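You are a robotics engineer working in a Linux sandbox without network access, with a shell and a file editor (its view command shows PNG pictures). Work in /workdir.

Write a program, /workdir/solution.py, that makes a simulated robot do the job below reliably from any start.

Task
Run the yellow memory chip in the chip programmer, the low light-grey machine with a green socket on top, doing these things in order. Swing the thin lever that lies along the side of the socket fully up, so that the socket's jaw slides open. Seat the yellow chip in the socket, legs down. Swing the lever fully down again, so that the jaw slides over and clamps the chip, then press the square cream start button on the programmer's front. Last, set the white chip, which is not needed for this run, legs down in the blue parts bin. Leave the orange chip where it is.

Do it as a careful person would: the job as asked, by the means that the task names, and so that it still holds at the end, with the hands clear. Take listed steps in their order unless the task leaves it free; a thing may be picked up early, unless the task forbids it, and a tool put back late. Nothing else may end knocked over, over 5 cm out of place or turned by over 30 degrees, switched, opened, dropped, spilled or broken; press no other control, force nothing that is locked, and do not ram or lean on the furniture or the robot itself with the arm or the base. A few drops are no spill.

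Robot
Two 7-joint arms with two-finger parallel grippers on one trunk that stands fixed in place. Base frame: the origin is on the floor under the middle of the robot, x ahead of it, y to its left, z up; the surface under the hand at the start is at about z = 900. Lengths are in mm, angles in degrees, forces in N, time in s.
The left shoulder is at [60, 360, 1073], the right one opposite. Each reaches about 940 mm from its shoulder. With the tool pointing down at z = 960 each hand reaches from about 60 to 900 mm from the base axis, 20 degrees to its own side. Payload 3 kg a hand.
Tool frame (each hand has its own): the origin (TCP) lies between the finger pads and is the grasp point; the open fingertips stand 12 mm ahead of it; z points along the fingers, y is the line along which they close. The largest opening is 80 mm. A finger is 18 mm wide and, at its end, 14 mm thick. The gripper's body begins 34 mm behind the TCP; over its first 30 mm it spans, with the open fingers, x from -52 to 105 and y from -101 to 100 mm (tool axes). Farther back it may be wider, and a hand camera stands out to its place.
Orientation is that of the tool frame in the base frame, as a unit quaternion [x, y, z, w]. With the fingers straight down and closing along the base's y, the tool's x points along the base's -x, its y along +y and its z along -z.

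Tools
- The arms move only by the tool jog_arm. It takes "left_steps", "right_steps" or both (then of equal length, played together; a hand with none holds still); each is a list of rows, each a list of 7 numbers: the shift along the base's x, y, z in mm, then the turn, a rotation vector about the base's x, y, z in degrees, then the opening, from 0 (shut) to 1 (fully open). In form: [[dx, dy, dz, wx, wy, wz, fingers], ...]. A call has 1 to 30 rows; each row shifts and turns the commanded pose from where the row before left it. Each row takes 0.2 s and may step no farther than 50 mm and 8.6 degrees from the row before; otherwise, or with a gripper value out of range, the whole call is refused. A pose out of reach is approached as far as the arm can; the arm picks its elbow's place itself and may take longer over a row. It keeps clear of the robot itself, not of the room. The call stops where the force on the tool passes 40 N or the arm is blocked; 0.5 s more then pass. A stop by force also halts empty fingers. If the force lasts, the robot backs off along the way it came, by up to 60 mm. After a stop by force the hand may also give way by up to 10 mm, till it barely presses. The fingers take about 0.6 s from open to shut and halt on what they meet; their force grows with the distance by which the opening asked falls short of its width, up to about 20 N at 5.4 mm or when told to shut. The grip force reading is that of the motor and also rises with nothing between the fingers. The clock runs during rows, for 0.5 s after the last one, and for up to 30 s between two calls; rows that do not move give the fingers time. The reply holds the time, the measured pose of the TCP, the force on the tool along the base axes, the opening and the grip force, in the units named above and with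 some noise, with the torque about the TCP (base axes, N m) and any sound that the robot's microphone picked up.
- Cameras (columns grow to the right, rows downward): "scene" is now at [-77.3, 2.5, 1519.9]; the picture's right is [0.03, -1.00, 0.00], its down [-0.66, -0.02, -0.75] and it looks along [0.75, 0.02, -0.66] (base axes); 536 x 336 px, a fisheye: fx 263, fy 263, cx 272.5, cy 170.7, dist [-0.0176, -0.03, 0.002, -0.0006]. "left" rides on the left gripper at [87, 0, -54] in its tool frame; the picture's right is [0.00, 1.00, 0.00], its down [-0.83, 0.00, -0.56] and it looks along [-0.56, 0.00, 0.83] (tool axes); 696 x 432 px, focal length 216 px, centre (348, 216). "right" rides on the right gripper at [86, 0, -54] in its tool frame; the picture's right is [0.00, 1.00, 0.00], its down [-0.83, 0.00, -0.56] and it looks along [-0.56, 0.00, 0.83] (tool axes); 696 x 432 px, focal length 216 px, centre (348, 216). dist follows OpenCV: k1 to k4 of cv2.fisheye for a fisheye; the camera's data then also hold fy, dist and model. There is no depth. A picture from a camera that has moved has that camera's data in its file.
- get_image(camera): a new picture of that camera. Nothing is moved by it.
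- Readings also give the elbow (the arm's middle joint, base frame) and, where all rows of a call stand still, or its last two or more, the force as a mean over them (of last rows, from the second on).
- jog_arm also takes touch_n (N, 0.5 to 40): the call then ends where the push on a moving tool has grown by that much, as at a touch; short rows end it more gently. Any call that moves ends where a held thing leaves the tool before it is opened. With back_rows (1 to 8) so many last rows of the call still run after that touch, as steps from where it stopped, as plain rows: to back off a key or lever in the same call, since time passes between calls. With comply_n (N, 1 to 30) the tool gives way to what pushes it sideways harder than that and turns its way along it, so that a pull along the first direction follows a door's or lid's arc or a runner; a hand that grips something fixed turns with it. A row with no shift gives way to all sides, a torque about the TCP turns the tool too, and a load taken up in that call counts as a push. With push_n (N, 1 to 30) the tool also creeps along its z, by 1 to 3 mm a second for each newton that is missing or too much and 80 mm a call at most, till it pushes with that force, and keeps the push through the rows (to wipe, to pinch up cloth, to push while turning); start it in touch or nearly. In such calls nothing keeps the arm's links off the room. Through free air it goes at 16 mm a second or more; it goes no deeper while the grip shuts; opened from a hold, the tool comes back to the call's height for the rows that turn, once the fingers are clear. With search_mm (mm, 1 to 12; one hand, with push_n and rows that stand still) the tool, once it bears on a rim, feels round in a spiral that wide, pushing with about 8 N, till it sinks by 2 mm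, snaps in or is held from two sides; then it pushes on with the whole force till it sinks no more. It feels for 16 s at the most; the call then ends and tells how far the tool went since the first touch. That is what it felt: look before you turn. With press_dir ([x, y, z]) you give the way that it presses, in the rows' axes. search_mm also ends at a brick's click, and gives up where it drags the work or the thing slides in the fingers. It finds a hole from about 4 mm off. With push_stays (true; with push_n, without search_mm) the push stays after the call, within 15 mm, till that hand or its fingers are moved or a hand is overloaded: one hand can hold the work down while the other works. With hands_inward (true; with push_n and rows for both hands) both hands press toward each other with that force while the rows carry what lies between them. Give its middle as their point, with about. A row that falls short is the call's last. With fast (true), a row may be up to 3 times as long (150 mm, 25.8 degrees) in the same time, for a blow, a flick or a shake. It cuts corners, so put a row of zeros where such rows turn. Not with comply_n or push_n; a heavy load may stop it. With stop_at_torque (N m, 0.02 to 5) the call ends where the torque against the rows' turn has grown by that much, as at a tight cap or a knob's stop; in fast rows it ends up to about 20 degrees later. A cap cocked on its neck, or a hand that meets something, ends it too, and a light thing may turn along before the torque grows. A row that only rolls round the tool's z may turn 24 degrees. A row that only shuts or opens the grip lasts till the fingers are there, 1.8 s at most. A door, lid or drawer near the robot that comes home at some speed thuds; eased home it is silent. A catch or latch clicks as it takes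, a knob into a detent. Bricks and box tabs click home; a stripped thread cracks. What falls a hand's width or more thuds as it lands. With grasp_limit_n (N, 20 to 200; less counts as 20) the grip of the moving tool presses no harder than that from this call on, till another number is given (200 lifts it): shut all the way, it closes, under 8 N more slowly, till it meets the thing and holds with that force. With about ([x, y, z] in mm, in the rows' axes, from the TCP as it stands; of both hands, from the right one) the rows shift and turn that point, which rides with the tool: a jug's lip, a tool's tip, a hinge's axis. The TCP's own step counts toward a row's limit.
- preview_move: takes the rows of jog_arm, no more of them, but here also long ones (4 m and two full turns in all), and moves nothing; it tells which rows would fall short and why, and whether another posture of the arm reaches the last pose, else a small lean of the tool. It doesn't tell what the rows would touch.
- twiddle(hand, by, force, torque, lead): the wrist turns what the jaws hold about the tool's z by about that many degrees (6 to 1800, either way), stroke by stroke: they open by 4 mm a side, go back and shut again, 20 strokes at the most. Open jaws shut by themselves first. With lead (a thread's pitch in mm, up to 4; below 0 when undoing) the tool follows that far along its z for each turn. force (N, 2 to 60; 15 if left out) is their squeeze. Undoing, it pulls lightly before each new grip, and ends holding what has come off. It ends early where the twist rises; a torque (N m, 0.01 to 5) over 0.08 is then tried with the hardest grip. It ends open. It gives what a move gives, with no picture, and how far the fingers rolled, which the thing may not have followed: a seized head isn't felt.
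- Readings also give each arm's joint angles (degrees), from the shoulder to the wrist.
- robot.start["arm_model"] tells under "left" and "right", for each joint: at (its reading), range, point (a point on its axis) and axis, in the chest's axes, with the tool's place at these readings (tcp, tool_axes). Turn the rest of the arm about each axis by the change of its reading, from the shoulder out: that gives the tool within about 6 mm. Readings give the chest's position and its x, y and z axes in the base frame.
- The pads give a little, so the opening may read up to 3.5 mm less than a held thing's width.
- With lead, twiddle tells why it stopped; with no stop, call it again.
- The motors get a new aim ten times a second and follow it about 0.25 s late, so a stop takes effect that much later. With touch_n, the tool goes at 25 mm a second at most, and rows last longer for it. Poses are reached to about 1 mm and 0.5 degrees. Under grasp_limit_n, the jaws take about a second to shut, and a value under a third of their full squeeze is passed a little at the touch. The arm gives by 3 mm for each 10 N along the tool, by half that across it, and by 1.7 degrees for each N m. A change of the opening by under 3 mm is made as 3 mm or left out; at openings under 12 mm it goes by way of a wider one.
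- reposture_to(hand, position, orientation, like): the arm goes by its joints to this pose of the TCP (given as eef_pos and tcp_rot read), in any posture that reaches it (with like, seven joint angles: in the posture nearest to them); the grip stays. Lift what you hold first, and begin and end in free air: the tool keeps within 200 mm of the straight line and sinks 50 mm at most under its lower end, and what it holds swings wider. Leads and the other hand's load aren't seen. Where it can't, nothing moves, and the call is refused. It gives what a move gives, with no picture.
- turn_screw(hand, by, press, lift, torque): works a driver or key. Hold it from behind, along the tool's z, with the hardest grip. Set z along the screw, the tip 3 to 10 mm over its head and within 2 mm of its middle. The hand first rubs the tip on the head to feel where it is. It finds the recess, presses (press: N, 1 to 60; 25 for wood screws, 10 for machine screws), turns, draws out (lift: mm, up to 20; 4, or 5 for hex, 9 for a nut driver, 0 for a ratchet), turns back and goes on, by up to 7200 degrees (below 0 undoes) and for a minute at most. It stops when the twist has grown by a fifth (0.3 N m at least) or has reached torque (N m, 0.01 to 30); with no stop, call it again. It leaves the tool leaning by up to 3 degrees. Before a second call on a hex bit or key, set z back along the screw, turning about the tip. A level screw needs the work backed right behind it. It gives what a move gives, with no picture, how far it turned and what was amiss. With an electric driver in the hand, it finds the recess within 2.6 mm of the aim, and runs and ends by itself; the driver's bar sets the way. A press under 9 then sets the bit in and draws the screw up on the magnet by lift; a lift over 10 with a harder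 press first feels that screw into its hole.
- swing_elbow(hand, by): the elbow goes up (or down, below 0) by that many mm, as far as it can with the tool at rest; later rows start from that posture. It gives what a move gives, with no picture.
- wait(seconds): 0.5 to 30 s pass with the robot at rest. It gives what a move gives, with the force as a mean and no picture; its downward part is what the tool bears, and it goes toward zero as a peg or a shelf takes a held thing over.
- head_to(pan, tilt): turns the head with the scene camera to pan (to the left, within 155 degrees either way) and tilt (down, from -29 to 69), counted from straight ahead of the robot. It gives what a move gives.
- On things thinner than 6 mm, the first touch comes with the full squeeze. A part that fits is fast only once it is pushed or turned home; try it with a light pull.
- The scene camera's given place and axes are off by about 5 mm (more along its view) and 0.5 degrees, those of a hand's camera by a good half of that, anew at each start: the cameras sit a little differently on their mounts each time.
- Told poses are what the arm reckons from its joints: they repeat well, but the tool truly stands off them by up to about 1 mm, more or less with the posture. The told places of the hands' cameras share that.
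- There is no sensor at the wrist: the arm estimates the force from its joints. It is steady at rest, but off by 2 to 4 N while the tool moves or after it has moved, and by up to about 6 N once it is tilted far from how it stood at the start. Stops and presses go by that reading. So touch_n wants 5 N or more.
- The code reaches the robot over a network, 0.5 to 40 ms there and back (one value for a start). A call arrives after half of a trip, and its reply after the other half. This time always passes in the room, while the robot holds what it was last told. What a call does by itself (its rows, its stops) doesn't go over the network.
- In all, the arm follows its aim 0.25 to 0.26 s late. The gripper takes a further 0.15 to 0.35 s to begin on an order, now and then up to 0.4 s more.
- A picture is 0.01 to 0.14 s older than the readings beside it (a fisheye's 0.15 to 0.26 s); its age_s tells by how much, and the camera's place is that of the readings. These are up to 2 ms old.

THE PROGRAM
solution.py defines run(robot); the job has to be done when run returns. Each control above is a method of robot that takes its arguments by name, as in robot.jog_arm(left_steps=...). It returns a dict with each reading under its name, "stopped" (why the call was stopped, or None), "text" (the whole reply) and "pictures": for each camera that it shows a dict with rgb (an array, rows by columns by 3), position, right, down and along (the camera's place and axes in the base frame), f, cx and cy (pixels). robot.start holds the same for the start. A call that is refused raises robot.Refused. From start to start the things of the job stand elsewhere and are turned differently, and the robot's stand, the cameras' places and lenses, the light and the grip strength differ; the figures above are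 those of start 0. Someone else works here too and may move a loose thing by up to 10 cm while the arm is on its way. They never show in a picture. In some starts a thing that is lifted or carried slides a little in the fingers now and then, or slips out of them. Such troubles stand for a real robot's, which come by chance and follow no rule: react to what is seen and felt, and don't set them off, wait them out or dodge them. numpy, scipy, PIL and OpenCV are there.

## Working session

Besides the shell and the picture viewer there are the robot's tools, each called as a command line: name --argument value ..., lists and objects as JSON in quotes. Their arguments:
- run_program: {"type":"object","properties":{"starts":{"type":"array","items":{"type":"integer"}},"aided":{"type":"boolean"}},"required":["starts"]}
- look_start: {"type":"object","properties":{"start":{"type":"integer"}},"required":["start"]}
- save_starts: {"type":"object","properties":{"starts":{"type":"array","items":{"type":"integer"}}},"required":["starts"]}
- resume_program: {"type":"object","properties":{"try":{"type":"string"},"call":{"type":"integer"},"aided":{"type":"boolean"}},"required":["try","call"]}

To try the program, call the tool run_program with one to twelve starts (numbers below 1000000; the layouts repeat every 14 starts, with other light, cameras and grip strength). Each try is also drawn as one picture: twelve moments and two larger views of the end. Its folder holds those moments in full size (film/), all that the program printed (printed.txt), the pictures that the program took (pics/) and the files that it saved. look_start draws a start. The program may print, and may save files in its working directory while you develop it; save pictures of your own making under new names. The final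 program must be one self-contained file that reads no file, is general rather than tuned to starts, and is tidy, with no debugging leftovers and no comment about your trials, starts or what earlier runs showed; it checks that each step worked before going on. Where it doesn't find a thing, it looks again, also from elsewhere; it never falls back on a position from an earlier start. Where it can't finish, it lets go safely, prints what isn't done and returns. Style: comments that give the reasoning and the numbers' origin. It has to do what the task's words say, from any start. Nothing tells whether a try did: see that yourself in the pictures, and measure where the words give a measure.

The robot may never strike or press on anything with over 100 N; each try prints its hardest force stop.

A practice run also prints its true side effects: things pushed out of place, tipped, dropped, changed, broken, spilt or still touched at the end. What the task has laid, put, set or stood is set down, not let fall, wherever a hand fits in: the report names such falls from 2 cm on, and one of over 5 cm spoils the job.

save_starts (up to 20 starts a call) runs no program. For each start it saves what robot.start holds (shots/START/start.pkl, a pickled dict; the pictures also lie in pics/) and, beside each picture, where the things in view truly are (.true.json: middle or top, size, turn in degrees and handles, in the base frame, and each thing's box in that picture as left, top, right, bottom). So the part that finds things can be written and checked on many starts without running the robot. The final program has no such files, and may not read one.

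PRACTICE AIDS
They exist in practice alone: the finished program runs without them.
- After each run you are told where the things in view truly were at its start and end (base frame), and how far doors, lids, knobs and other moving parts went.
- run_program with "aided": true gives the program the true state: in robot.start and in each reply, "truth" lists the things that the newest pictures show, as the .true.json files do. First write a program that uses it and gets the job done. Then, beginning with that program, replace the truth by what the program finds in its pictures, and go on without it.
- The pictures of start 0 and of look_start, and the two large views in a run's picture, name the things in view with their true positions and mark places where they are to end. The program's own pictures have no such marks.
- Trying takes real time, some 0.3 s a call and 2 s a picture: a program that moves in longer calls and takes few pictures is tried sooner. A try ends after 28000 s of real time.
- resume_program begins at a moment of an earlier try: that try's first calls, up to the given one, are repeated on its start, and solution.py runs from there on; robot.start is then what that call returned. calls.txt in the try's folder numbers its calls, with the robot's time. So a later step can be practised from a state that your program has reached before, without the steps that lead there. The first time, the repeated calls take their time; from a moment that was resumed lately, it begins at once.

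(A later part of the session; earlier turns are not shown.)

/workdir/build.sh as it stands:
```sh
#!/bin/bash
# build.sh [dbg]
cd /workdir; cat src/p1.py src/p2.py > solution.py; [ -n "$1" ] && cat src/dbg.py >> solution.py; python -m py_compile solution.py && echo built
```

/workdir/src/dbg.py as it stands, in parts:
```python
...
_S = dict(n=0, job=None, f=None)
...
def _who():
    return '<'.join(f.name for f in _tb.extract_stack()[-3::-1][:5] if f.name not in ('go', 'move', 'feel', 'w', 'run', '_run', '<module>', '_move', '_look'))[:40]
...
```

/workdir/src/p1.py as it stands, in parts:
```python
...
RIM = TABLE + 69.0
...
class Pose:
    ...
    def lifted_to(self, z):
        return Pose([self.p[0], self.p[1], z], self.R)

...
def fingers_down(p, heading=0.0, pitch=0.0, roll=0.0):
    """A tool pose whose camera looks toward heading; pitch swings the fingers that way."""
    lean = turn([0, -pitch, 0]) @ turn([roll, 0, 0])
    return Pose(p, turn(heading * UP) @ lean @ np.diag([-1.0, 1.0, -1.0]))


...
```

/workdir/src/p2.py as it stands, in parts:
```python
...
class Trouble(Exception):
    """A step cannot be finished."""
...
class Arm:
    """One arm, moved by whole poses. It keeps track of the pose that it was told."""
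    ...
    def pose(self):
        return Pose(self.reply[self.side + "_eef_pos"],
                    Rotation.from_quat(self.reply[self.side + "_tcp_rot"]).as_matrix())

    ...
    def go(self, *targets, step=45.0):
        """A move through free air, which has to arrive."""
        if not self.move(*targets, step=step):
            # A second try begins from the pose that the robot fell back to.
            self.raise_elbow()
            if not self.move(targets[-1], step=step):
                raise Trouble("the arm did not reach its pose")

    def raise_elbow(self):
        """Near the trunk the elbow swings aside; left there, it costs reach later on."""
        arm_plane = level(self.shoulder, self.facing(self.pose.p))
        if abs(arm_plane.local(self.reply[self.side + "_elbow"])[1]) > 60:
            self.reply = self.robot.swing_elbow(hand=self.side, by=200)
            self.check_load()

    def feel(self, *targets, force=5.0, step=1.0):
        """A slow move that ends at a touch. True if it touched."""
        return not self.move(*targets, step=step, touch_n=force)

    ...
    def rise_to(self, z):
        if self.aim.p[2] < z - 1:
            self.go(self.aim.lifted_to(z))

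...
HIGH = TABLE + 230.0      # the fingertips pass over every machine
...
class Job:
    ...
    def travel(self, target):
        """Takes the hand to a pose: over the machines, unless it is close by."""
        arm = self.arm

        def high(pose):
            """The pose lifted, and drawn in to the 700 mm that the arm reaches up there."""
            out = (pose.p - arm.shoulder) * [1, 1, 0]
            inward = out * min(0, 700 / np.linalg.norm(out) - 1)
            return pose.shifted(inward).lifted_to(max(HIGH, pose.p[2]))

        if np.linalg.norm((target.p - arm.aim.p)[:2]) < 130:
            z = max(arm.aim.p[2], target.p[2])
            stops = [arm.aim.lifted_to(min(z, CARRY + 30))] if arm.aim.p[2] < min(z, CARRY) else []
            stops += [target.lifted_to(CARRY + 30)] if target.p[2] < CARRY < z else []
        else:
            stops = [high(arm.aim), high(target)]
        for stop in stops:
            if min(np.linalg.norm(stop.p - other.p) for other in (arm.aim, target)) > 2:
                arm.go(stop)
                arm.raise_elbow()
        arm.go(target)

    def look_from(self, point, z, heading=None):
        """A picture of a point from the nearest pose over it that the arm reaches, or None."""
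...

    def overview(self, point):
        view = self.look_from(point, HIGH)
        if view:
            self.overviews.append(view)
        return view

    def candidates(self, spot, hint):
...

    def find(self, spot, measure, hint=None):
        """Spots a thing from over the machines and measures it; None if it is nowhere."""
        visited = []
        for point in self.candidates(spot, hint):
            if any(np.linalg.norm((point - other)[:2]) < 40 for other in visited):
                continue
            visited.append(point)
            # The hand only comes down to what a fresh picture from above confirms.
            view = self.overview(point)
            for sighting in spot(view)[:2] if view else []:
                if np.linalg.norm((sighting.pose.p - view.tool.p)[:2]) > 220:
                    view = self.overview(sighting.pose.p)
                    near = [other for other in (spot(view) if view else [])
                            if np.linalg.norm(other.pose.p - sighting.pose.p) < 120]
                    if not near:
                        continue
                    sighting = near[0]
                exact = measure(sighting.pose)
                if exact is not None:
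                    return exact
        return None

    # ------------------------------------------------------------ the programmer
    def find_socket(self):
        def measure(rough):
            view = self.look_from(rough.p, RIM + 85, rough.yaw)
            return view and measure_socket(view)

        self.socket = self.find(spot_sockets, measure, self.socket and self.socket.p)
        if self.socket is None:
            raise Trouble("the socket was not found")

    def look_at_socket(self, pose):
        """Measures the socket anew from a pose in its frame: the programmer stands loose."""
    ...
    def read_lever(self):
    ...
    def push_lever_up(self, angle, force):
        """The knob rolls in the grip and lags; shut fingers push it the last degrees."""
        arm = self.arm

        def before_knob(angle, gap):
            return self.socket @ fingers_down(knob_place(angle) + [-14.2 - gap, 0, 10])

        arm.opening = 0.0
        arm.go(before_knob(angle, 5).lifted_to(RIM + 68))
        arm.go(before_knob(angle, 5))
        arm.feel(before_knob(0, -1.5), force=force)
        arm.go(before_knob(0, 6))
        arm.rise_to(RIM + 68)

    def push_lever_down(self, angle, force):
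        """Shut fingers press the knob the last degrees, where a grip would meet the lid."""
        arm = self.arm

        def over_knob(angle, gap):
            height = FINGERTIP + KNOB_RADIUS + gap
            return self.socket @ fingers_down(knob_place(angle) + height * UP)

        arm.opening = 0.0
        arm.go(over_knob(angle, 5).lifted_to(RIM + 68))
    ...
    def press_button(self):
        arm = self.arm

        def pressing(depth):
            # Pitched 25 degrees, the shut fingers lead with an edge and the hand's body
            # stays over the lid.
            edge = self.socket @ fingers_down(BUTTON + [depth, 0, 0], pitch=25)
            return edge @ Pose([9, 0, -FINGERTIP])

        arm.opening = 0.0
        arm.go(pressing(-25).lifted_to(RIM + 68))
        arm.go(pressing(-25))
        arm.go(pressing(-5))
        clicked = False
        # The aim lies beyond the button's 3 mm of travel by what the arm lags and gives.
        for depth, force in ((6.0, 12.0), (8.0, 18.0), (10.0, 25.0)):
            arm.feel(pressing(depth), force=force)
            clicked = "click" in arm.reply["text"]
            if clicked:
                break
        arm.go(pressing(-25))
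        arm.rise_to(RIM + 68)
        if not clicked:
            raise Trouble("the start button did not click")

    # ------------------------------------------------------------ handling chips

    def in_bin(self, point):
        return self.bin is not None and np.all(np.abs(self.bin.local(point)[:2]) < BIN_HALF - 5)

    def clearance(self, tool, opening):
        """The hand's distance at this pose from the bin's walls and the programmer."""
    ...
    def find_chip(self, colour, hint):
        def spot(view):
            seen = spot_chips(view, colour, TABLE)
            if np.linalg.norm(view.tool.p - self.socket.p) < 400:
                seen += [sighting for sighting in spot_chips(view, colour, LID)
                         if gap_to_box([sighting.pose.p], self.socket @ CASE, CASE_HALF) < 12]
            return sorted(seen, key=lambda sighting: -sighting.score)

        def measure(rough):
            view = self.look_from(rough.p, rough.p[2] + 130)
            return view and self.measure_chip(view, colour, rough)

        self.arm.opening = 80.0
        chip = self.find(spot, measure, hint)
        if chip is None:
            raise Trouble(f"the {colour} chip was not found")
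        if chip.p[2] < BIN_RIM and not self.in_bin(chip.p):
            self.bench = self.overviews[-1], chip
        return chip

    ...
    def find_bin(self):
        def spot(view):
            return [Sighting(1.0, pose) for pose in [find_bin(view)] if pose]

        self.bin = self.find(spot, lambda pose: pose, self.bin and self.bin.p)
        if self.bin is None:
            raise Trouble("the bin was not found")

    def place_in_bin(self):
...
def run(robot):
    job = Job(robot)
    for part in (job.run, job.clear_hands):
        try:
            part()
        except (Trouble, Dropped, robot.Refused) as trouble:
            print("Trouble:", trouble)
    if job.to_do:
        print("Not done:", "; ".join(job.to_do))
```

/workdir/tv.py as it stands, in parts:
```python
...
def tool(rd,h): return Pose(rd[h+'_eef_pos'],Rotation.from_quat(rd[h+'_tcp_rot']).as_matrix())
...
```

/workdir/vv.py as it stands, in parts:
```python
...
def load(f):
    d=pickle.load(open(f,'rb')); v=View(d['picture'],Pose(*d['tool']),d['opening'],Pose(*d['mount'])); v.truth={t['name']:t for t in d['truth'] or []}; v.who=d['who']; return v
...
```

```bash
cd /workdir && cp src/p2.py src/p2_023.py && python - <<'EOF'
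s=open('src/p2.py').read()
def rep(a,b):
    global s
    assert s.count(a)==1,a
    s=s.replace(a,b)
rep('''    def overview(self, point):
        view = self.look_from(point, HIGH)
        if view:
            self.overviews.append(view)
        return view
''','''    def spot_from_above(self, spot, point):
        """What spot finds in a new picture from over a point; nothing if that is out of reach."""
        view = self.look_from(point, HIGH)
        if view is None:
            return []
        self.overviews.append(view)
        return spot(view)
''')
rep('''            view = self.overview(point)
            for sighting in spot(view)[:2] if view else []:
                if np.linalg.norm((sighting.pose.p - view.tool.p)[:2]) > 220:
                    view = self.overview(sighting.pose.p)
                    near = [other for other in (spot(view) if view else [])
                            if np.linalg.norm(other.pose.p - sighting.pose.p) < 120]
                    if not near:
                        continue
                    sighting = near[0]
                exact = measure(sighting.pose)
                if exact is not None:
                    return exact
        return None
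''','''            sightings = self.spot_from_above(spot, point)
            seen_from = self.arm.aim.p
            for _, rough in sightings[:3]:
                if np.linalg.norm((rough.p - seen_from)[:2]) > 220:
                    rough = next((other for _, other in self.spot_from_above(spot, rough.p)
                                  if np.linalg.norm(other.p - rough.p) < 120), None)
                exact = rough and measure(rough)
                if exact is not None:
                    return exact
        raise Trouble(f"the {name} was not found")
''')
rep('''    def find(self, spot, measure, hint=None):
        """Spots a thing from over the machines and measures it; None if it is nowhere."""
''','''    def find(self, name, spot, measure, hint):
        """Spots a thing from over the machines and measures its pose."""
''')
rep('''        self.socket = self.find(spot_sockets, measure, self.socket and self.socket.p)
        if self.socket is None:
            raise Trouble("the socket was not found")
''','''        self.socket = self.find("socket", spot_sockets, measure, self.socket and self.socket.p)
''')
rep('''        chip = self.find(spot, measure, hint)
        if chip is None:
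            raise Trouble(f"the {colour} chip was not found")
''','''        chip = self.find(colour + " chip", spot, measure, hint)
''')
rep('''        self.bin = self.find(spot, lambda pose: pose, self.bin and self.bin.p)
        if self.bin is None:
            raise Trouble("the bin was not found")
''','''        self.bin = self.find("bin", spot, lambda pose: pose, self.bin and self.bin.p)
''')
rep('''        arm.opening = 0.0
        arm.go(pressing(-25).lifted_to(RIM + 68))
        arm.go(pressing(-25))
        arm.go(pressing(-5))
        clicked = False
        # The aim lies beyond the button's 3 mm of travel by what the arm lags and gives.
        for depth, force in ((6.0, 12.0), (8.0, 18.0), (10.0, 25.0)):
            arm.feel(pressing(depth), force=force)
            clicked = "click" in arm.reply["text"]
            if clicked:
                break
        arm.go(pressing(-25))
        arm.rise_to(RIM + 68)
        if not clicked:
            raise Trouble("the start button did not click")
''','''        # The aim lies beyond the button's 3 mm of travel by what the arm lags and gives.
        for depth, force in ((6.0, 12.0), (8.0, 18.0), (10.0, 25.0)):
            arm.opening = 0.0
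            arm.go(pressing(-25).lifted_to(RIM + 68))
            arm.go(pressing(-25))
            arm.go(pressing(-5))
            arm.feel(pressing(depth), force=force)
            clicked = "click" in arm.reply["text"]
            arm.go(pressing(-25))
            arm.rise_to(RIM + 68)
            if clicked:
                return
            # The programmer may have moved, so it is measured again before a harder press.
            arm.opening = 80.0
            self.look_at_socket(fingers_down([-5, -20, 68]))
        raise Trouble("the start button did not click")
''')
rep('''        except (Trouble, Dropped, robot.Refused) as trouble:
            print("Trouble:", trouble)
''','''        except Exception as trouble:   # whatever ends the job, the hand still has to let go
            print("Stopped:", repr(trouble))
''')
open('src/p2.py','w').write(s)
EOF
cat > src/t_blind.py <<'EOF'

# ---- practice: forget earlier pictures and hints at the first search for each thing; miss the first click
_find = Job.find
_seen = set()
def _blind(self, name, spot, measure, hint):
    if name not in _seen:
        _seen.add(name); self.overviews.clear(); hint = None
    n = _S['n']; r = _find(self, name, spot, measure, hint); print(name, 'pictures', _S['n'] - n, r.p); return r
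Job.find = _blind
_feel = Arm.feel
def _deaf(self, *t, **k):
    if k.get('force') == 12.0 and 'press' in _who() and 'deaf' not in _seen:
        _seen.add('deaf'); print('missed press'); return False
    return _feel(self, *t, **k)
Arm.feel = _deaf
EOF
./build.sh dbg && cat src/t_blind.py >> solution.py; awk 'length>100' src/p1.py src/p2.py; python -m pyflakes src/p1.py 2>/dev/null | head
```

```text
built
```

run_program --starts '[16447,2,10,12]' --aided true

```text
start 16447: the program ran to its end; ended at 213 s after 172 calls; force stops 0; side effects: none; picture: runs/024_start16447/film.png
truly, at the start (base frame, mm): socket lever middle [660.0, -717.0, 972.0], turned to 85.0 degrees (shut 0.0, open 85.0); boot memory chip middle [313.0, -296.0, 905.0], turned -140.0 degrees; chip socket top [707.0, -707.0, 964.0], turned -135.0 degrees; chip programmer start button middle [610.0, -700.0, 933.0], slid to -0.0 (shut 0.0, open 3.0); blank memory chip middle [622.0, -14.0, 905.0], turned -45.0 degrees; parts bin top [463.0, -314.0, 904.0], turned 56.0 degrees; test memory chip middle [584.0, -378.0, 905.0], turned -135.0 degrees; chip eraser start button middle [719.0, -498.0, 933.0], slid to -0.0 (shut 0.0, open 3.0); air nozzle middle [308.0, -781.0, 913.0], turned -135.0 degrees; resistor substrate middle [760.0, -287.0, 909.0], turned -135.0 degrees; socket jaw middle [714.0, -713.0, 967.0], slid to 4.3 (shut 0.0, open 4.0); resistor substrate middle [805.0, -242.0, 909.0], turned -135.0 degrees; cell charger start button middle [490.0, -841.0, 933.0], slid to -0.0 (shut 0.0, open 3.0); eraser drawer middle [805.0, -500.0, 973.0], slid to 0.0 (shut 0.0, open 115.0)
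truly, at the end (base frame, mm): socket lever middle [661.0, -722.0, 972.0], turned to 84.9 degrees (shut 0.0, open 85.0); boot memory chip middle [707.0, -708.0, 969.0], turned -133.0 degrees; chip socket top [708.0, -710.0, 964.0], turned -133.0 degrees; chip programmer start button middle [610.0, -706.0, 933.0], slid to -0.0 (shut 0.0, open 3.0); blank memory chip middle [463.0, -314.0, 909.0], turned -90.0 degrees; parts bin top [463.0, -314.0, 904.0], turned 56.0 degrees; test memory chip middle [584.0, -378.0, 905.0], turned -135.0 degrees; resistor substrate middle [760.0, -287.0, 909.0], turned -135.0 degrees; chip eraser start button middle [719.0, -498.0, 933.0], slid to -0.0 (shut 0.0, open 3.0); resistor substrate middle [805.0, -242.0, 909.0], turned -135.0 degrees; eraser drawer middle [805.0, -500.0, 973.0], slid to 0.0 (shut 0.0, open 115.0); black work tray top [827.0, -219.0, 903.0], turned -135.0 degrees
truly, parts that move: socket lever turns from 0 (shut) to 85 (open) degrees: 85 at the start, -0 to 85 on the way, 84.9 at the end; chip programmer start button slides from 0 (shut) to 3 (open) mm: -0 at the start, -0 to 3 on the way, -0 at the end; chip eraser start button slides from 0 (shut) to 3 (open) mm: -0 at the start, -0 to -0 on the way, -0 at the end; socket jaw slides from 0 (shut) to 4 (open) mm: 4.3 at the start, -0 to 4.3 on the way, 4.3 at the end; cell charger start button slides from 0 (shut) to 3 (open) mm: -0 at the start, -0 to -0 on the way, -0 at the end; eraser drawer slides from 0 (shut) to 115 (open) mm: 0 at the start, 0 to 0 on the way, 0 at the end; resistance tester start button slides from 0 (shut) to 3 (open) mm: -0 at the start, -0 to -0 on the way, -0 at the end; probe arm turns from 0 (shut) to 95 (open) degrees: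 95 at the start, 95 to 95 on the way, 95 at the end
socket pictures 6 [ 707.3 -706.4  969.1]
yellow chip pictures 2 [ 313.3 -296.3  909.3]
yellow chip pictures 2 [ 353.  -496.5  909.3]
missed press
bin pictures 1 [ 463.7 -316.5  960. ]
white chip pictures 3 [621.7 -14.4 909.3]
white chip pictures 2 [ 462.7 -314.3  913.4]

start 2: the program ran to its end; ended at 29 s after 20 calls; force stops 0; side effects: none; picture: runs/024_start2/film.png
truly, at the start (base frame, mm): socket lever middle [696.0, -682.0, 972.0], turned to 85.0 degrees (shut 0.0, open 85.0); boot memory chip middle [340.0, -277.0, 905.0], turned -18.0 degrees; chip socket top [743.0, -671.0, 964.0], turned -135.0 degrees; chip programmer start button middle [645.0, -664.0, 933.0], slid to -0.0 (shut 0.0, open 3.0); blank memory chip middle [665.0, 33.0, 905.0], turned -124.0 degrees; parts bin top [523.0, -173.0, 904.0], turned 166.0 degrees; circuit board middle [209.0, -802.0, 905.0], turned -135.0 degrees; rechargeable cell middle [261.0, -692.0, 907.0], turned -135.0 degrees; rechargeable cell middle [288.0, -718.0, 907.0], turned -135.0 degrees; air nozzle middle [308.0, -781.0, 913.0], turned -135.0 degrees; air nozzle middle [343.0, -746.0, 913.0], turned -135.0 degrees; ultrasonic bath start button middle [313.0, -905.0, 933.0], slid to -0.0 (shut 0.0, open 3.0); flux brush middle [283.0, -877.0, 905.0], turned -135.0 degrees; sponge middle [110.0, -951.0, 916.0]; bath cup middle [418.0, -926.0, 1001.0], turned -45.0 degrees; ultrasonic bath middle [418.0, -926.0, 954.0], turned -45.0 degrees
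truly, at the end (base frame, mm): socket lever middle [696.0, -682.0, 972.0], turned to 85.0 degrees (shut 0.0, open 85.0); boot memory chip middle [340.0, -277.0, 905.0], turned -18.0 degrees; chip socket top [743.0, -671.0, 964.0], turned -135.0 degrees; chip programmer start button middle [645.0, -664.0, 933.0], slid to -0.0 (shut 0.0, open 3.0); blank memory chip middle [665.0, 33.0, 905.0], turned -124.0 degrees; parts bin top [523.0, -173.0, 904.0], turned 166.0 degrees; socket jaw middle [749.0, -678.0, 967.0], slid to 4.3 (shut 0.0, open 4.0); chip programmer middle [753.0, -682.0, 937.0], turned -45.0 degrees; chip programmer plug middle [861.0, -790.0, 1030.0], turned -135.0 degrees; chip programmer cord middle [833.0, -776.0, 931.0]; programmer data cord middle [893.0, -727.0, 955.0]; cell charger middle [605.0, -816.0, 934.0], turned -45.0 degrees; chip eraser start button middle [755.0, -463.0, 933.0], slid to -0.0 (shut 0.0, open 3.0); chip eraser middle [870.0, -495.0, 967.0], turned -45.0 degrees; eraser drawer middle [840.0, -465.0, 973.0], slid to 0.0 (shut 0.0, open 115.0); cell charger plug middle [720.0, -931.0, 1030.0], turned -135.0 degrees
truly, parts that move: socket lever turns from 0 (shut) to 85 (open) degrees: 85 at the start, 85 to 85 on the way, 85 at the end; chip programmer start button slides from 0 (shut) to 3 (open) mm: -0 at the start, -0 to -0 on the way, -0 at the end; ultrasonic bath start button slides from 0 (shut) to 3 (open) mm: -0 at the start, -0 to -0 on the way, -0 at the end; chip eraser start button slides from 0 (shut) to 3 (open) mm: -0 at the start, -0 to -0 on the way, -0 at the end; eraser drawer slides from 0 (shut) to 115 (open) mm: 0 at the start, 0 to 0 on the way, 0 at the end; resistance tester start button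 slides from 0 (shut) to 3 (open) mm: -0 at the start, -0 to -0 on the way, -0 at the end; socket jaw slides from 0 (shut) to 4 (open) mm: 4.3 at the start, 4.3 to 4.3 on the way, 4.3 at the end
Stopped: Trouble('the arm did not reach its pose')
Not done: swing the lever up; seat the yellow chip; swing the lever down; press the start button; set the white chip in the bin

start 10: the program ran to its end; ended at 218 s after 171 calls; force stops 0; side effects: none; picture: runs/024_start10/film.png
truly, at the start (base frame, mm): boot memory chip middle [311.0, -298.0, 905.0], turned 79.0 degrees; chip socket top [707.0, -707.0, 964.0], turned -135.0 degrees; chip programmer start button middle [610.0, -700.0, 933.0], slid to -0.0 (shut 0.0, open 3.0); blank memory chip middle [622.0, -14.0, 905.0], turned -45.0 degrees; parts bin top [514.0, -272.0, 904.0], turned 41.0 degrees; air nozzle middle [308.0, -781.0, 913.0], turned -135.0 degrees; rechargeable cell middle [226.0, -727.0, 907.0], turned -135.0 degrees; test memory chip middle [584.0, -378.0, 905.0], turned -135.0 degrees; rechargeable cell middle [253.0, -754.0, 907.0], turned -135.0 degrees; cell charger start button middle [490.0, -841.0, 933.0], slid to -0.0 (shut 0.0, open 3.0); resistor substrate middle [760.0, -287.0, 909.0], turned -135.0 degrees; air nozzle middle [273.0, -817.0, 913.0], turned -135.0 degrees; chip eraser start button middle [719.0, -498.0, 933.0], slid to -0.0 (shut 0.0, open 3.0); resistor substrate middle [805.0, -242.0, 909.0], turned -135.0 degrees; socket jaw middle [714.0, -713.0, 967.0], slid to 4.3 (shut 0.0, open 4.0); black work tray top [827.0, -219.0, 903.0], turned -135.0 degrees
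truly, at the end (base frame, mm): boot memory chip middle [708.0, -708.0, 969.0], turned -134.0 degrees; chip socket top [709.0, -710.0, 964.0], turned -134.0 degrees; chip programmer start button middle [611.0, -705.0, 933.0], slid to -0.0 (shut 0.0, open 3.0); blank memory chip middle [514.0, -272.0, 909.0], turned -105.0 degrees; parts bin top [514.0, -272.0, 904.0], turned 41.0 degrees; test memory chip middle [584.0, -378.0, 905.0], turned -135.0 degrees; resistor substrate middle [760.0, -287.0, 909.0], turned -135.0 degrees; chip eraser start button middle [719.0, -498.0, 933.0], slid to -0.0 (shut 0.0, open 3.0); resistor substrate middle [805.0, -242.0, 909.0], turned -135.0 degrees; black work tray top [827.0, -219.0, 903.0], turned -135.0 degrees; eraser drawer middle [805.0, -500.0, 973.0], slid to 0.0 (shut 0.0, open 115.0); resistor substrate middle [850.0, -196.0, 909.0], turned -135.0 degrees; resistance tester start button middle [871.0, -346.0, 933.0], slid to -0.0 (shut 0.0, open 3.0); chip eraser middle [835.0, -530.0, 967.0], turned -45.0 degrees
truly, parts that move: chip programmer start button slides from 0 (shut) to 3 (open) mm: -0 at the start, -0 to 3 on the way, -0 at the end; cell charger start button slides from 0 (shut) to 3 (open) mm: -0 at the start, -0 to -0 on the way, -0 at the end; chip eraser start button slides from 0 (shut) to 3 (open) mm: -0 at the start, -0 to -0 on the way, -0 at the end; socket jaw slides from 0 (shut) to 4 (open) mm: 4.3 at the start, -0 to 4.3 on the way, 4.3 at the end; socket lever turns from 0 (shut) to 85 (open) degrees: 85 at the start, -0 to 85 on the way, 84.9 at the end; eraser drawer slides from 0 (shut) to 115 (open) mm: 0 at the start, 0 to 0 on the way, 0 at the end; resistance tester start button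 slides from 0 (shut) to 3 (open) mm: -0 at the start, -0 to -0 on the way, -0 at the end; trim stage start button slides from 0 (shut) to 3 (open) mm: -0 at the start, -0 to -0 on the way, -0 at the end
socket pictures 6 [ 707.4 -706.4  969. ]
yellow chip pictures 2 [ 311.7 -298.1  909.3]
yellow chip pictures 2 [ 372.4 -438.2  909.3]
missed press
bin pictures 1 [ 514.6 -270.3  960. ]
white chip pictures 3 [622.2 -13.6 909.4]
white chip pictures 2 [ 513.8 -271.8  913.4]

start 12: the program ran to its end; ended at 25 s after 20 calls; force stops 0; side effects: none; picture: runs/024_start12/film.png
truly, at the start (base frame, mm): socket lever middle [696.0, -682.0, 972.0], turned to 85.0 degrees (shut 0.0, open 85.0); boot memory chip middle [329.0, -282.0, 905.0], turned -52.0 degrees; chip socket top [743.0, -671.0, 964.0], turned -135.0 degrees; chip programmer start button middle [645.0, -664.0, 933.0], slid to -0.0 (shut 0.0, open 3.0); blank memory chip middle [643.0, 24.0, 905.0], turned 143.0 degrees; parts bin top [481.0, -219.0, 904.0], turned 120.0 degrees; circuit board middle [209.0, -802.0, 905.0], turned -135.0 degrees; rechargeable cell middle [261.0, -692.0, 907.0], turned -135.0 degrees; rechargeable cell middle [288.0, -718.0, 907.0], turned -135.0 degrees; air nozzle middle [308.0, -781.0, 913.0], turned -135.0 degrees; air nozzle middle [343.0, -746.0, 913.0], turned -135.0 degrees; ultrasonic bath start button middle [313.0, -905.0, 933.0], slid to -0.0 (shut 0.0, open 3.0); flux brush middle [283.0, -877.0, 905.0], turned -135.0 degrees; bath cup middle [418.0, -926.0, 1001.0], turned -45.0 degrees; sponge middle [110.0, -951.0, 916.0]; ultrasonic bath middle [418.0, -926.0, 954.0], turned -45.0 degrees
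truly, at the end (base frame, mm): socket lever middle [696.0, -682.0, 972.0], turned to 85.0 degrees (shut 0.0, open 85.0); boot memory chip middle [329.0, -282.0, 905.0], turned -52.0 degrees; chip socket top [743.0, -671.0, 964.0], turned -135.0 degrees; chip programmer start button middle [645.0, -664.0, 933.0], slid to -0.0 (shut 0.0, open 3.0); blank memory chip middle [643.0, 24.0, 905.0], turned 143.0 degrees; parts bin top [481.0, -219.0, 904.0], turned 120.0 degrees; socket jaw middle [749.0, -678.0, 967.0], slid to 4.3 (shut 0.0, open 4.0); chip programmer middle [753.0, -682.0, 937.0], turned -45.0 degrees; chip programmer plug middle [861.0, -790.0, 1030.0], turned -135.0 degrees; chip programmer cord middle [833.0, -776.0, 931.0]; programmer data cord middle [893.0, -727.0, 955.0]; cell charger middle [605.0, -816.0, 934.0], turned -45.0 degrees; chip eraser start button middle [755.0, -463.0, 933.0], slid to -0.0 (shut 0.0, open 3.0); chip eraser middle [870.0, -495.0, 967.0], turned -45.0 degrees; eraser drawer middle [840.0, -465.0, 973.0], slid to 0.0 (shut 0.0, open 115.0); cell charger plug middle [720.0, -931.0, 1030.0], turned -135.0 degrees
truly, parts that move: socket lever turns from 0 (shut) to 85 (open) degrees: 85 at the start, 85 to 85 on the way, 85 at the end; chip programmer start button slides from 0 (shut) to 3 (open) mm: -0 at the start, -0 to -0 on the way, -0 at the end; ultrasonic bath start button slides from 0 (shut) to 3 (open) mm: -0 at the start, -0 to -0 on the way, -0 at the end; chip eraser start button slides from 0 (shut) to 3 (open) mm: -0 at the start, -0 to -0 on the way, -0 at the end; eraser drawer slides from 0 (shut) to 115 (open) mm: 0 at the start, 0 to 0 on the way, 0 at the end; resistance tester start button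 slides from 0 (shut) to 3 (open) mm: -0 at the start, -0 to -0 on the way, -0 at the end; socket jaw slides from 0 (shut) to 4 (open) mm: 4.3 at the start, 4.3 to 4.3 on the way, 4.3 at the end
Stopped: Trouble('the arm did not reach its pose')
Not done: swing the lever up; seat the yellow chip; swing the lever down; press the start button; set the white chip in the bin
```

```bash
cd /workdir && cut -c1-260 runs/024_start2/log.txt; echo; cut -c1-260 runs/024_start12/log.txt | tail -12; echo; cut -c1-200 runs/024_start10/log.txt | head -32
```

```text
  m t4.7 get_ready [ 539.6  340.7 1199.8] err [-0.4  0.7 -0.2] 0.2 F [-1.4 -0.2  0.1] w 80.1 j7 8/2 J29,-16,-23  
    > find_bin [ 525.4 -172.1  960. ] yaw 165.9 tilt 0.0
    > find_bin [ 523.7 -175.8  960. ] yaw 163.7 tilt 0.0
  m t7.3 travel<look_from<spot_from_above<find [ 359.  -359.5 1129.4] err [-1.   0.5 -0.6] 0.4 F [ 0.3  0.4 -0.5] w 80.1 j7 -29/0 J-45,-60,33  
v01 look_from<spot_from_above<find<_blind<fi
      T lever 85.0
      T boot  [340.0, -277.0, 905.0] -18.0 0 [900.0, 909.0] in tool [ 19.3  82.7 224.7]
    > find_bin [ 524.5 -174.   960. ] yaw -14.7 tilt 0.0
  m t11.4 travel<look_from<spot_from_above<find [ 254.1 -130.1 1129.5] err [ 1.3  0.1 -0.5] 0.1 F [ 0.3  0.4 -1. ] w 80.1 j7 -42/-0 J-13,-71,42  
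v02 look_from<spot_from_above<find<_blind<fi
      T lever 85.0
      T boot  [340.0, -277.0, 905.0] -18.0 0 [900.0, 909.0] in tool [  56.9 -159.9  224.9]
    > find_bin [ 524.4 -174.4  960. ] yaw -14.3 tilt 0.0
  m t15.5 travel<look_from<spot_from_above<find [ 518.6  -38.2 1129.5] err [-0.1  0.6 -0.5] 0.3 F [-0.7  0.5  0. ] w 80.1 j7 -27/0 J-65,-39,81  
v03 look_from<spot_from_above<find<_blind<fi
      T lever 85.0
      T blank [665.0, 33.0, 905.0] -124.0 0 [900.0, 909.0] in tool [-161.   -25.9  224.3]
    > find_bin None
  m t19.3 travel<look_from<spot_from_above<find [ 619.8 -360.  1129.4] err [-0.2  0.  -0.6] 0.3 F [ 0.5  1.3 -0.5] w 80.1 j7 -24/-0 J-98,-34,83  
v04 look_from<spot_from_above<find<_blind<fi
      T lever 85.0
    > find_bin None
  m t22.7 travel<look_from<spot_from_above<find [ 696.5 -651.3 1129.1] err [ 0.   0.  -0.9] 0.2 F [-0.5  0.6 -0.3] w 80.1 j7 -20/0 J-163,-47,110  
v05 look_from<spot_from_above<find<_blind<fi
      T lever 85.0
      T chip socket [743.0, -671.0, 964.0] -135.0
    > find_bin None
  m t25.8 travel<look_from<measure<find [ 715.6 -660.4 1097. ] err [-25.9  11.7  43. ] 14.5 F [-0.6  1.3 -0.5] w 80.1 j7 -14/11 J-164,-64,92  ['right hand out of reach, approached as far as the arm can: row 2 (row 2: joint 1 at its end (1 is at the shoul']
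  swing [-163.9  -64.2   92.1   63.8   65.6   99.3  -13.7] -> [-163.8  -64.2   92.1   63.9   65.6   99.3  -13.7] err [ 0.   0.1 -0.1] t 25.8 26.7 None
  m t28.2 travel<look_from<measure<find [ 716.5 -659.  1095.3] err [-25.   13.1  41.3] 14.0 F [0. 1. 0.] w 80.1 j7 -14/12 J-164,-66,90  ['right hand out of reach, approached as far as the arm can: row 1 (row 1: joint 1 at its end (1 is at the shoul']
  m t28.9 clear_hands<_run_code [ 716.8 -658.5 1098.6] err [  0.3   0.5 -31.4] 0.0 F [ 0.3  1.8 -0.5] w 80.1 j7 -13/12 J-164,-66,90  ['right hand out of reach, approached as far as the arm can: row 1 (row 1: joint 1 at its end (1 is at the shoul']
END cpu 4

      T lever 85.0
    > find_bin None
  m t20.7 travel<look_from<spot_from_above<find [ 697.8 -648.5 1130. ] err [0.2 0.4 0. ] 0.3 F [-2.3 -0.1  1.6] w 80.0 j7 -20/0 J-163,-47,109  
v05 look_from<spot_from_above<find<_blind<fi
      T lever 85.0
      T chip socket [743.0, -671.0, 964.0] -135.0
    > find_bin None
  m t22.9 travel<look_from<measure<find [ 716.1 -658.4 1099.6] err [-28.2  12.7  45.6] 9.7 F [-1.5 -0.7  1.9] w 80.0 j7 -19/6 J-164,-64,92  ['right hand out of reach, approached as far as the arm can: row 2 (row 2: joint 1 at its end (1 is at the shoul']
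  swing [-163.7  -64.1   91.8   63.8   66.    99.7  -18.9] -> [-163.8  -64.    91.8   63.6   65.9   99.7  -18.8] err [-0.5 -0.1  1.2] t 22.9 23.7 None
  m t24.4 travel<look_from<measure<find [ 717.  -658.7 1098.9] err [-27.3  12.4  44.9] 9.2 F [-2.1 -0.5  1.5] w 80.0 j7 -18/6 J-164,-64,92  ['right hand out of reach, approached as far as the arm can: row 1 (row 1: joint 1 at its end (1 is at the shoul']
  m t25.1 clear_hands<_run_code [ 716.5 -658.4 1100.8] err [ -0.5   0.3 -29.2] 0.0 F [-1.2 -0.3  1. ] w 80.0 j7 -18/6 J-164,-64,92  ['right hand out of reach, approached as far as the arm can: row 1 (row 1: joint 1 at its end (1 is at the shoul']
END cpu 4

  m t4.7 get_ready [ 539.9  340.1 1200.7] err [-0.1  0.1  0.7] 0.3 F [-0.2 -0.8  0.8] w 80.1 j7 5/2 J19,-15,-14  
    > find_bin [ 515.  -272.6  960. ] yaw 40.7 tilt 0.0
    > find_bin [ 514.4 -270.7  960. ] yaw 41.1 tilt 0.0
  m t6.3 travel<look_from<spot_from_above<find [ 359.5 -359.4 1130. ] err [-0.5  0.6  0. ] 0.2 F [ 1.4  1.4 -1.2] w 80.1 j7 -8/0 J-14,-49,11  
v01 look_from<spot_from_above<find<_blind<fi
      T lever 85.0
      T boot  [311.0, -298.0, 905.0] 79.0 0 [900.0, 909.0] in tool [ 48.4  62.1 225. ]
    > find_bin [ 514.9 -270.2  960. ] yaw 40.8 tilt 0.0
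  m t9.8 travel<look_from<spot_from_above<find [ 251.8 -130.1 1129.5] err [-1.   0.1 -0.5] 0.2 F [-0.6 -1.4 -0.9] w 80.1 j7 -22/0 J15,-55,27  
v02 look_from<spot_from_above<find<_blind<fi
      T boot  [311.0, -298.0, 905.0] 79.0 0 [900.0, 909.0] in tool [  90.9 -152.4  224.6]
    > find_bin [ 515.2 -269.4  960. ] yaw 41.2 tilt 0.0
  m t13.1 travel<look_from<spot_from_above<find [ 518.9  -38.4 1129.8] err [ 0.2  0.4 -0.2] 0.1 F [ 0.2  0.  -1.3] w 80.1 j7 0/0 J-5,0,40  
v03 look_from<spot_from_above<find<_blind<fi
      T blank [622.0, -14.0, 905.0] -45.0 0 [900.0, 909.0] in tool [-98.  -38.7 224.9]
    > find_bin None
  m t16.6 travel<look_from<spot_from_above<find [ 620.1 -360.7 1130.7] err [ 0.1 -0.7  0.7] 0.1 F [ 0.2  0.9 -0.7] w 80.1 j7 -0/-0 J-20,0,20  
v04 look_from<spot_from_above<find<_blind<fi
      T lever 85.0
    > find_bin None
  m t20.2 travel<look_from<spot_from_above<find [ 678.7 -687.3 1130.5] err [0.3 0.7 0.5] 0.1 F [ 1.3 -0.2 -0.7] w 80.1 j7 2/0 J-34,28,9  
v05 look_from<spot_from_above<find<_blind<fi
      T lever 85.0
      T chip socket [707.0, -707.0, 964.0] -135.0
    > find_bin None
  m t22.8 travel<look_from<measure<find [ 708.4 -705.4 1055. ] err [0.4 0.1 1. ] 0.1 F [ 0.  -1.6 -0.2] w 80.1 j7 23/22 J-32,37,5  
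v06 look_from<measure<find<_blind<find_socke
      T lever 85.0
      T chip socket [707.0, -707.0, 964.0] -135.0
    > find_bin None
    > measure_socket [ 707.4 -706.4  969. ] yaw -44.9 tilt 0.0
  m t24.8 travel<look_at_socket<read_lever<set_lev [ -4.2 -19.1  68.5] err [1.2 0.  0.5] 0.1 F [ 0.2  1.2 -1.4] w 80.1 j7 17/15 J-33,34,6  
```

```bash
cd /workdir && python - <<'EOF'
import glob,re,numpy as np
rows=[]
for f in sorted(glob.glob('runs/01[4-9]_start*/log.txt')+glob.glob('runs/02*_start*/log.txt')):
    J=[(tuple(map(int,m.groups())),l.split()[2]) for l in open(f) if 'get_ready [' not in l for m in [re.search(r'J(-?\d+),(-?\d+),(-?\d+)',l)] if m]
    if J:
        a=np.array([j for j,_ in J]); k=np.abs(a[:,2]).argmax(); rows.append((abs(a[k,2]),f[5:-8],a[:,0].min(),a[:,0].max(),a[k],J[k][1]))
rows.sort(key=lambda r:-r[0])
print(len(rows))
for r in rows[:22]: print(r)
print(np.percentile([r[0] for r in rows],[25,50,75,90]))
EOF
grep -h swing runs/020_start*/log.txt runs/019_start1/log.txt | cut -c1-190 | head -12
python - <<'EOF'
import pickle
s=pickle.load(open('/workdir/shots/0/start.pkl','rb')); print([ (j['range']) for j in s['arm_model']['right']['joints']] if 'joints' in s['arm_model']['right'] else s['arm_model']['right'])
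EOF
```

```text
39
(np.int64(110), '024_start2', np.int64(-164), np.int64(-13), array([-163,  -47,  110]), 'travel<look_from<spot_from_above<find')
(np.int64(109), '024_start12', np.int64(-164), np.int64(-14), array([-163,  -47,  109]), 'travel<look_from<spot_from_above<find')
(np.int64(72), '016_start34', np.int64(-18), np.int64(52), array([ 45,  17, -72]), 'press_button<_press')
(np.int64(71), '014_start0', np.int64(-46), np.int64(63), array([-42, -73,  71]), '_run_code<_run_module_as_main')
(np.int64(70), '015_start39', np.int64(-42), np.int64(31), array([-37, -71,  70]), 'take<seat_yellow')
(np.int64(70), '024_start16447', np.int64(-39), np.int64(32), array([-37, -71,  70]), '_deaf<take<seat_yellow')
(np.int64(69), '015_start25', np.int64(-43), np.int64(20), array([-37, -69,  69]), 'take<seat_yellow')
(np.int64(63), '015_start14', np.int64(-14), np.int64(41), array([ 37,  12, -63]), 'press_button<_press')
(np.int64(63), '020_start202', np.int64(-24), np.int64(53), array([ 37,  12, -63]), 'rise_to<press_button<_press')
(np.int64(62), '015_start20', np.int64(-42), np.int64(48), array([-36, -45,  62]), 'take<seat_yellow')
(np.int64(61), '019_start1', np.int64(-15), np.int64(64), array([ 34,  11, -61]), '_fake<press_button<_press')
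(np.int64(56), '015_start16', np.int64(-41), np.int64(56), array([ 30,  10, -56]), 'rise_to<press_button<_press')
(np.int64(54), '019_start2', np.int64(-42), np.int64(58), array([ 19,   0, -54]), '_fake<travel<look_from<overview')
(np.int64(49), '016_start22', np.int64(-18), np.int64(42), array([ 22,   8, -49]), 'press_button<_press')
(np.int64(45), '020_start204', np.int64(-20), np.int64(41), array([ 19,   8, -45]), 'press_button<_press')
(np.int64(44), '015_start18', np.int64(-19), np.int64(42), array([ 18,   8, -44]), 'press_button<_press')
(np.int64(43), '020_start0', np.int64(-22), np.int64(41), array([ 17,   7, -43]), 'press_button<_press')
(np.int64(42), '016_start31', np.int64(-21), np.int64(40), array([ 16,   7, -42]), 'press_button<_press')
(np.int64(42), '017_start31', np.int64(-20), np.int64(20), array([ 16,   7, -42]), 'press_button<_press<_plan')
(np.int64(42), '019_start3', np.int64(-32), np.int64(53), array([ 15,   7, -42]), '_fake<rise_to<press_button<_press')
(np.int64(41), '016_start26', np.int64(-22), np.int64(41), array([ 14,   8, -41]), 'press_button<_press')
(np.int64(41), '019_start9', np.int64(-38), np.int64(33), array([-33, -29,  41]), '_fake<take<seat_yellow')
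[34.  42.  61.5 70.2]
  m t16.9 swing_lever<set_lever<<lambda> [-33.1 -41.8  67. ] err [-0.9  0.2 -0.5] 0.2 F [-0.4  0.5  1.1] w 25.6 j7 16/18 J-21,30,-8  
  m t17.8 swing_lever<set_lever<<lambda> [-32.3 -41.2  24.7] err [ 0.1 -0.  -0.2] 0.2 F [ 0.8 -0.5  0.7] w 25.6 j7 16/18 J-20,32,-8  
  m t19.3 swing_lever<set_lever<<lambda> [-32.3 -41.2  10.6] err [ 0.1 -0.  -0.3] 0.2 F [1.  0.1 1.4] w 25.6 j7 16/18 J-20,33,-8  
  m t20.4 grip<swing_lever<set_lever<<lambda> [-32.3 -41.1  10.7] err [ 0.2  0.1 -0.2] 0.2 F [1.2 0.8 1.4] w 9.6 j7 16/18 J-20,33,-8  
  m t24.4 swing_lever<set_lever<<lambda> [  0.2 -40.7  44.6] err [0.6 0.2 4.5] 0.2 F [0.  2.7 6.4] w 9.6 j7 15/18 J-22,38,-8  
  m t25.9 grip<swing_lever<set_lever<<lambda> [  0.3 -40.8  44.6] err [0.6 0.1 4.5] 0.2 F [0.4 0.1 0.7] w 25.6 j7 15/17 J-22,38,-8  
  m t26.8 rise_to<swing_lever<set_lever<<lambda> [ -0.4 -41.6  68.1] err [-0.5  0.   0.6] 0.2 F [0.1 1.3 0.5] w 25.6 j7 15/17 J-22,38,-8  
  m t87.2 swing_lever<set_lever<<lambda> [  1.5 -42.6  66.1] err [-0.1 -1.8 -1.2] 0.5 F [ 1.1  0.1 -0.2] w 26.4 j7 8/17 J-8,41,-30  
  m t88.7 swing_lever<set_lever<<lambda> [  1.1 -43.6  53.7] err [-1.1 -2.2 -0.4] 0.5 F [1.7 1.4 0. ] w 26.4 j7 7/17 J-7,42,-32  
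  m t90.2 swing_lever<set_lever<<lambda> [  1.2 -42.9  39.3] err [-0.5 -1.8 -0.8] 0.6 F [0.6 1.5 0.4] w 26.4 j7 7/17 J-7,42,-31  
  m t91.3 grip<swing_lever<set_lever<<lambda> [  0.5 -41.1  39.6] err [ 0.3  0.  -0.5] 0.6 F [3.4 3.4 0.9] w 9.6 j7 7/17 J-7,42,-31  
  m t95.3 swing_lever<set_lever<<lambda> [-31.8 -41.4  13.8] err [ 0.2 -0.3  0.6] 0.4 F [3.9 4.  2.3] w 9.6 j7 7/18 J-2,37,-32  
{'at': [-19.03, -30.41, -2.74, 131.34, -1.39, 79.04, -21.12], 'range': [[-164.0, 164.0], [-99.0, 99.0], [-164.0, 164.0], [6.0, 174.0], [-164.0, 164.0], [-33.0, 179.0], [-209.0, 119.0]], 'point': [[60.0, -360.0, 0.0], [60.0, -360.0, 0.0], [-91.2, -307.9, 272.5], [-25.3, -334.8, 314.2], [340.3, -478.2, 322.2], [340.3, -478.2, 322.2], [422.4, -509.8, 215.2]], 'axis': [[0.0, 0.0, 1.0], [0.326, 0.9454, 0.0], [-0.4785, 0.165, 0.8625], [0.3646, 0.9308, 0.0242], [0.9158, -0.3538, -0.1902], [0.3604, 0.9328, 0.0003], [0.0001, 0.0003, -1.0]], 'slides': [False, False, False, False, False, False, False], 'tcp': [422.4, -509.8, 115.2], 'tool_axes': [[-1.0, 0.0001, -0.0001], [0.0001, 1.0, 0.0003], [0.0001, 0.0003, -1.0]]}
```

```bash
cd /workdir && grep -h '^  swing' runs/020_start*/log.txt runs/019_start[12]/log.txt runs/024_start16447/log.txt | cut -c1-170 | head -14; grep -o 'm t[0-9.]* [a-z_<]*\|J-\?[0-9]*,-\?[0-9]*,-\?[0-9]*\|^  swing' runs/016_start34/log.txt | paste -sd' ' | sed 's/m t[0-9.]* //g; s/<[a-z_<]*//g' | fold -w 220
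```

```text
  swing [ -9.1 -45.3  25.2 165.1  20.7  59.2 -46.7] -> [  8.9 -42.    6.3 165.8   5.   56.2 -34.2] err [ 1.  -0.8 -0.3] t 63.1 64.4 None
  swing [-16.4 -47.8  31.7 164.8  26.4  61.2  76.6] -> [  7.4 -42.2   6.8 166.    5.4  56.2  93.3] err [ 0.2 -0.1 -1.1] t 63.4 64.8 None
  swing [  37.6  -47.6  -22.8  167.2  -19.5   59.6 -129.7] -> [  32.7  -46.4  -17.6  167.4  -15.    58.4 -133.3] err [ 1.1 -1.3 -2. ] t 65.1 66.1 None
  swing [-15.6 -61.2  28.4 166.9  25.8  73.1  41.7] -> [  1.3 -56.3  12.6 167.9  11.4  68.3  54.6] err [ 0.  -0.2  0.4] t 58.9 60.0 None
  swing [-39.1 -78.6  51.2 167.1  49.9  87.   22. ] -> [  0.9 -54.4  14.8 171.4  13.4  62.9  54.3] err [0.  0.1 0.2] t 71.5 73.1 None
  swing [ -8.2 -38.5 -17.7 162.7 -13.2  55.1 -24.8] -> [-18.5 -37.2  -6.8 163.   -4.9  53.9 -31.3] err [-0.5 -0.3 -0.8] t 102.1 103.2 None
get_ready J18,-15,-13 travel J-16,28,-12 travel J-17,42,-13 travel J-16,39,-14 swing_lever J-15,31,-15 swing_lever J-15,33,-15 swing_lever J-15,34,-15 grip J-15,34,-15 swing_lever J-18,39,-14 grip J-18,39,-14 rise_to J-1
8,38,-15 travel J-16,38,-14 push_lever_up J-16,33,-15 push_lever_up J-16,34,-15 push_lever_up J-17,36,-14 push_lever_up J-16,35,-14 rise_to J-16,34,-15 travel J-17,38,-14 travel J-15,28,-15 travel J9,-48,4 travel J9,-44,
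4 travel J-10,-42,27 take J-10,-42,27 take J-10,-32,30 take J-10,-30,30 grip J-10,-30,30 take J-10,-45,25   swing insert J19,5,-36 insert J-5,45,-32 travel J-5,45,-33 insert J-3,50,-34  J-3,50,-34  J-3,50,-34 insert J-3,
50,-34 insert J-5,46,-31 insert J-3,47,-33 grip J-3,47,-33 rise_to J-5,45,-33 travel J-5,46,-33 travel J2,47,-46 swing_lever J1,46,-46 swing_lever J2,47,-47 swing_lever J2,48,-47 grip J2,48,-47 swing_lever J8,43,-48 grip
 J8,43,-48 rise_to J8,40,-49 travel J2,46,-46 push_lever_down J9,40,-50 push_lever_down J9,42,-49 push_lever_down J8,42,-48 rise_to J8,40,-49 travel J2,47,-46 press_button J45,17,-72 press_button J27,25,-50 press_button 
J23,27,-48 press_button J22,29,-48 press_button J27,26,-51 rise_to J44,17,-71 _press J29,27,-57 travel J30,23,-61   swing travel J51,10,-30 travel J52,30,-27 travel J51,37,-27 travel J46,44,-22 travel J47,45,-21 take J47
,45,-21 take J48,48,-22 take J48,49,-22 grip J48,49,-22 take J47,45,-22 lower_into_bin J45,12,-24 set_down J45,13,-24 set_down J43,21,-21 set_down J44,22,-22 grip J44,22,-22 rise_to J45,14,-23 travel J48,10,-28 travel J5
0,14,-30 clear_hands J50,10,-29
```

```bash
cd /workdir && python - <<'EOF'
s=open('src/p2.py').read()
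def rep(a,b):
    global s
    assert s.count(a)==1,a
    s=s.replace(a,b)
rep('''                arm.go(stop)
                arm.raise_elbow()
        arm.go(target)
''','''                arm.go(stop)
            arm.raise_elbow()
        arm.go(target)
''')
rep('''"""Near the trunk the elbow swings aside; left there, it costs reach later on."""''',
    '''"""Near the trunk the elbow swings aside; left there, it winds the shoulder to its end."""''')
open('src/p2.py','w').write(s)
EOF
cat > src/t_sweep.py <<'EOF'

# ---- practice: two whole sweeps that find nothing, then the lever only
def _stress(self):
    self.left.go(fingers_down(self.left.shoulder + [480, -20, HIGH + 70]))
    for _ in range(2):
        try: self.find("nothing", lambda view: [], None, None)
        except Trouble as t: print(t)
    self.overviews.clear(); self.find_socket(); print(self.read_lever())
    J = np.array([[int(x) for x in m] for m in __import__('re').findall(r'J(-?\d+),(-?\d+),(-?\d+)', open('log.txt').read())])
    print('J1', J[:, 0].min(), J[:, 0].max(), 'J3', J[:, 2].min(), J[:, 2].max())
Job.run = _stress
EOF
./build.sh dbg && cat src/t_sweep.py >> solution.py
```

```text
built
```

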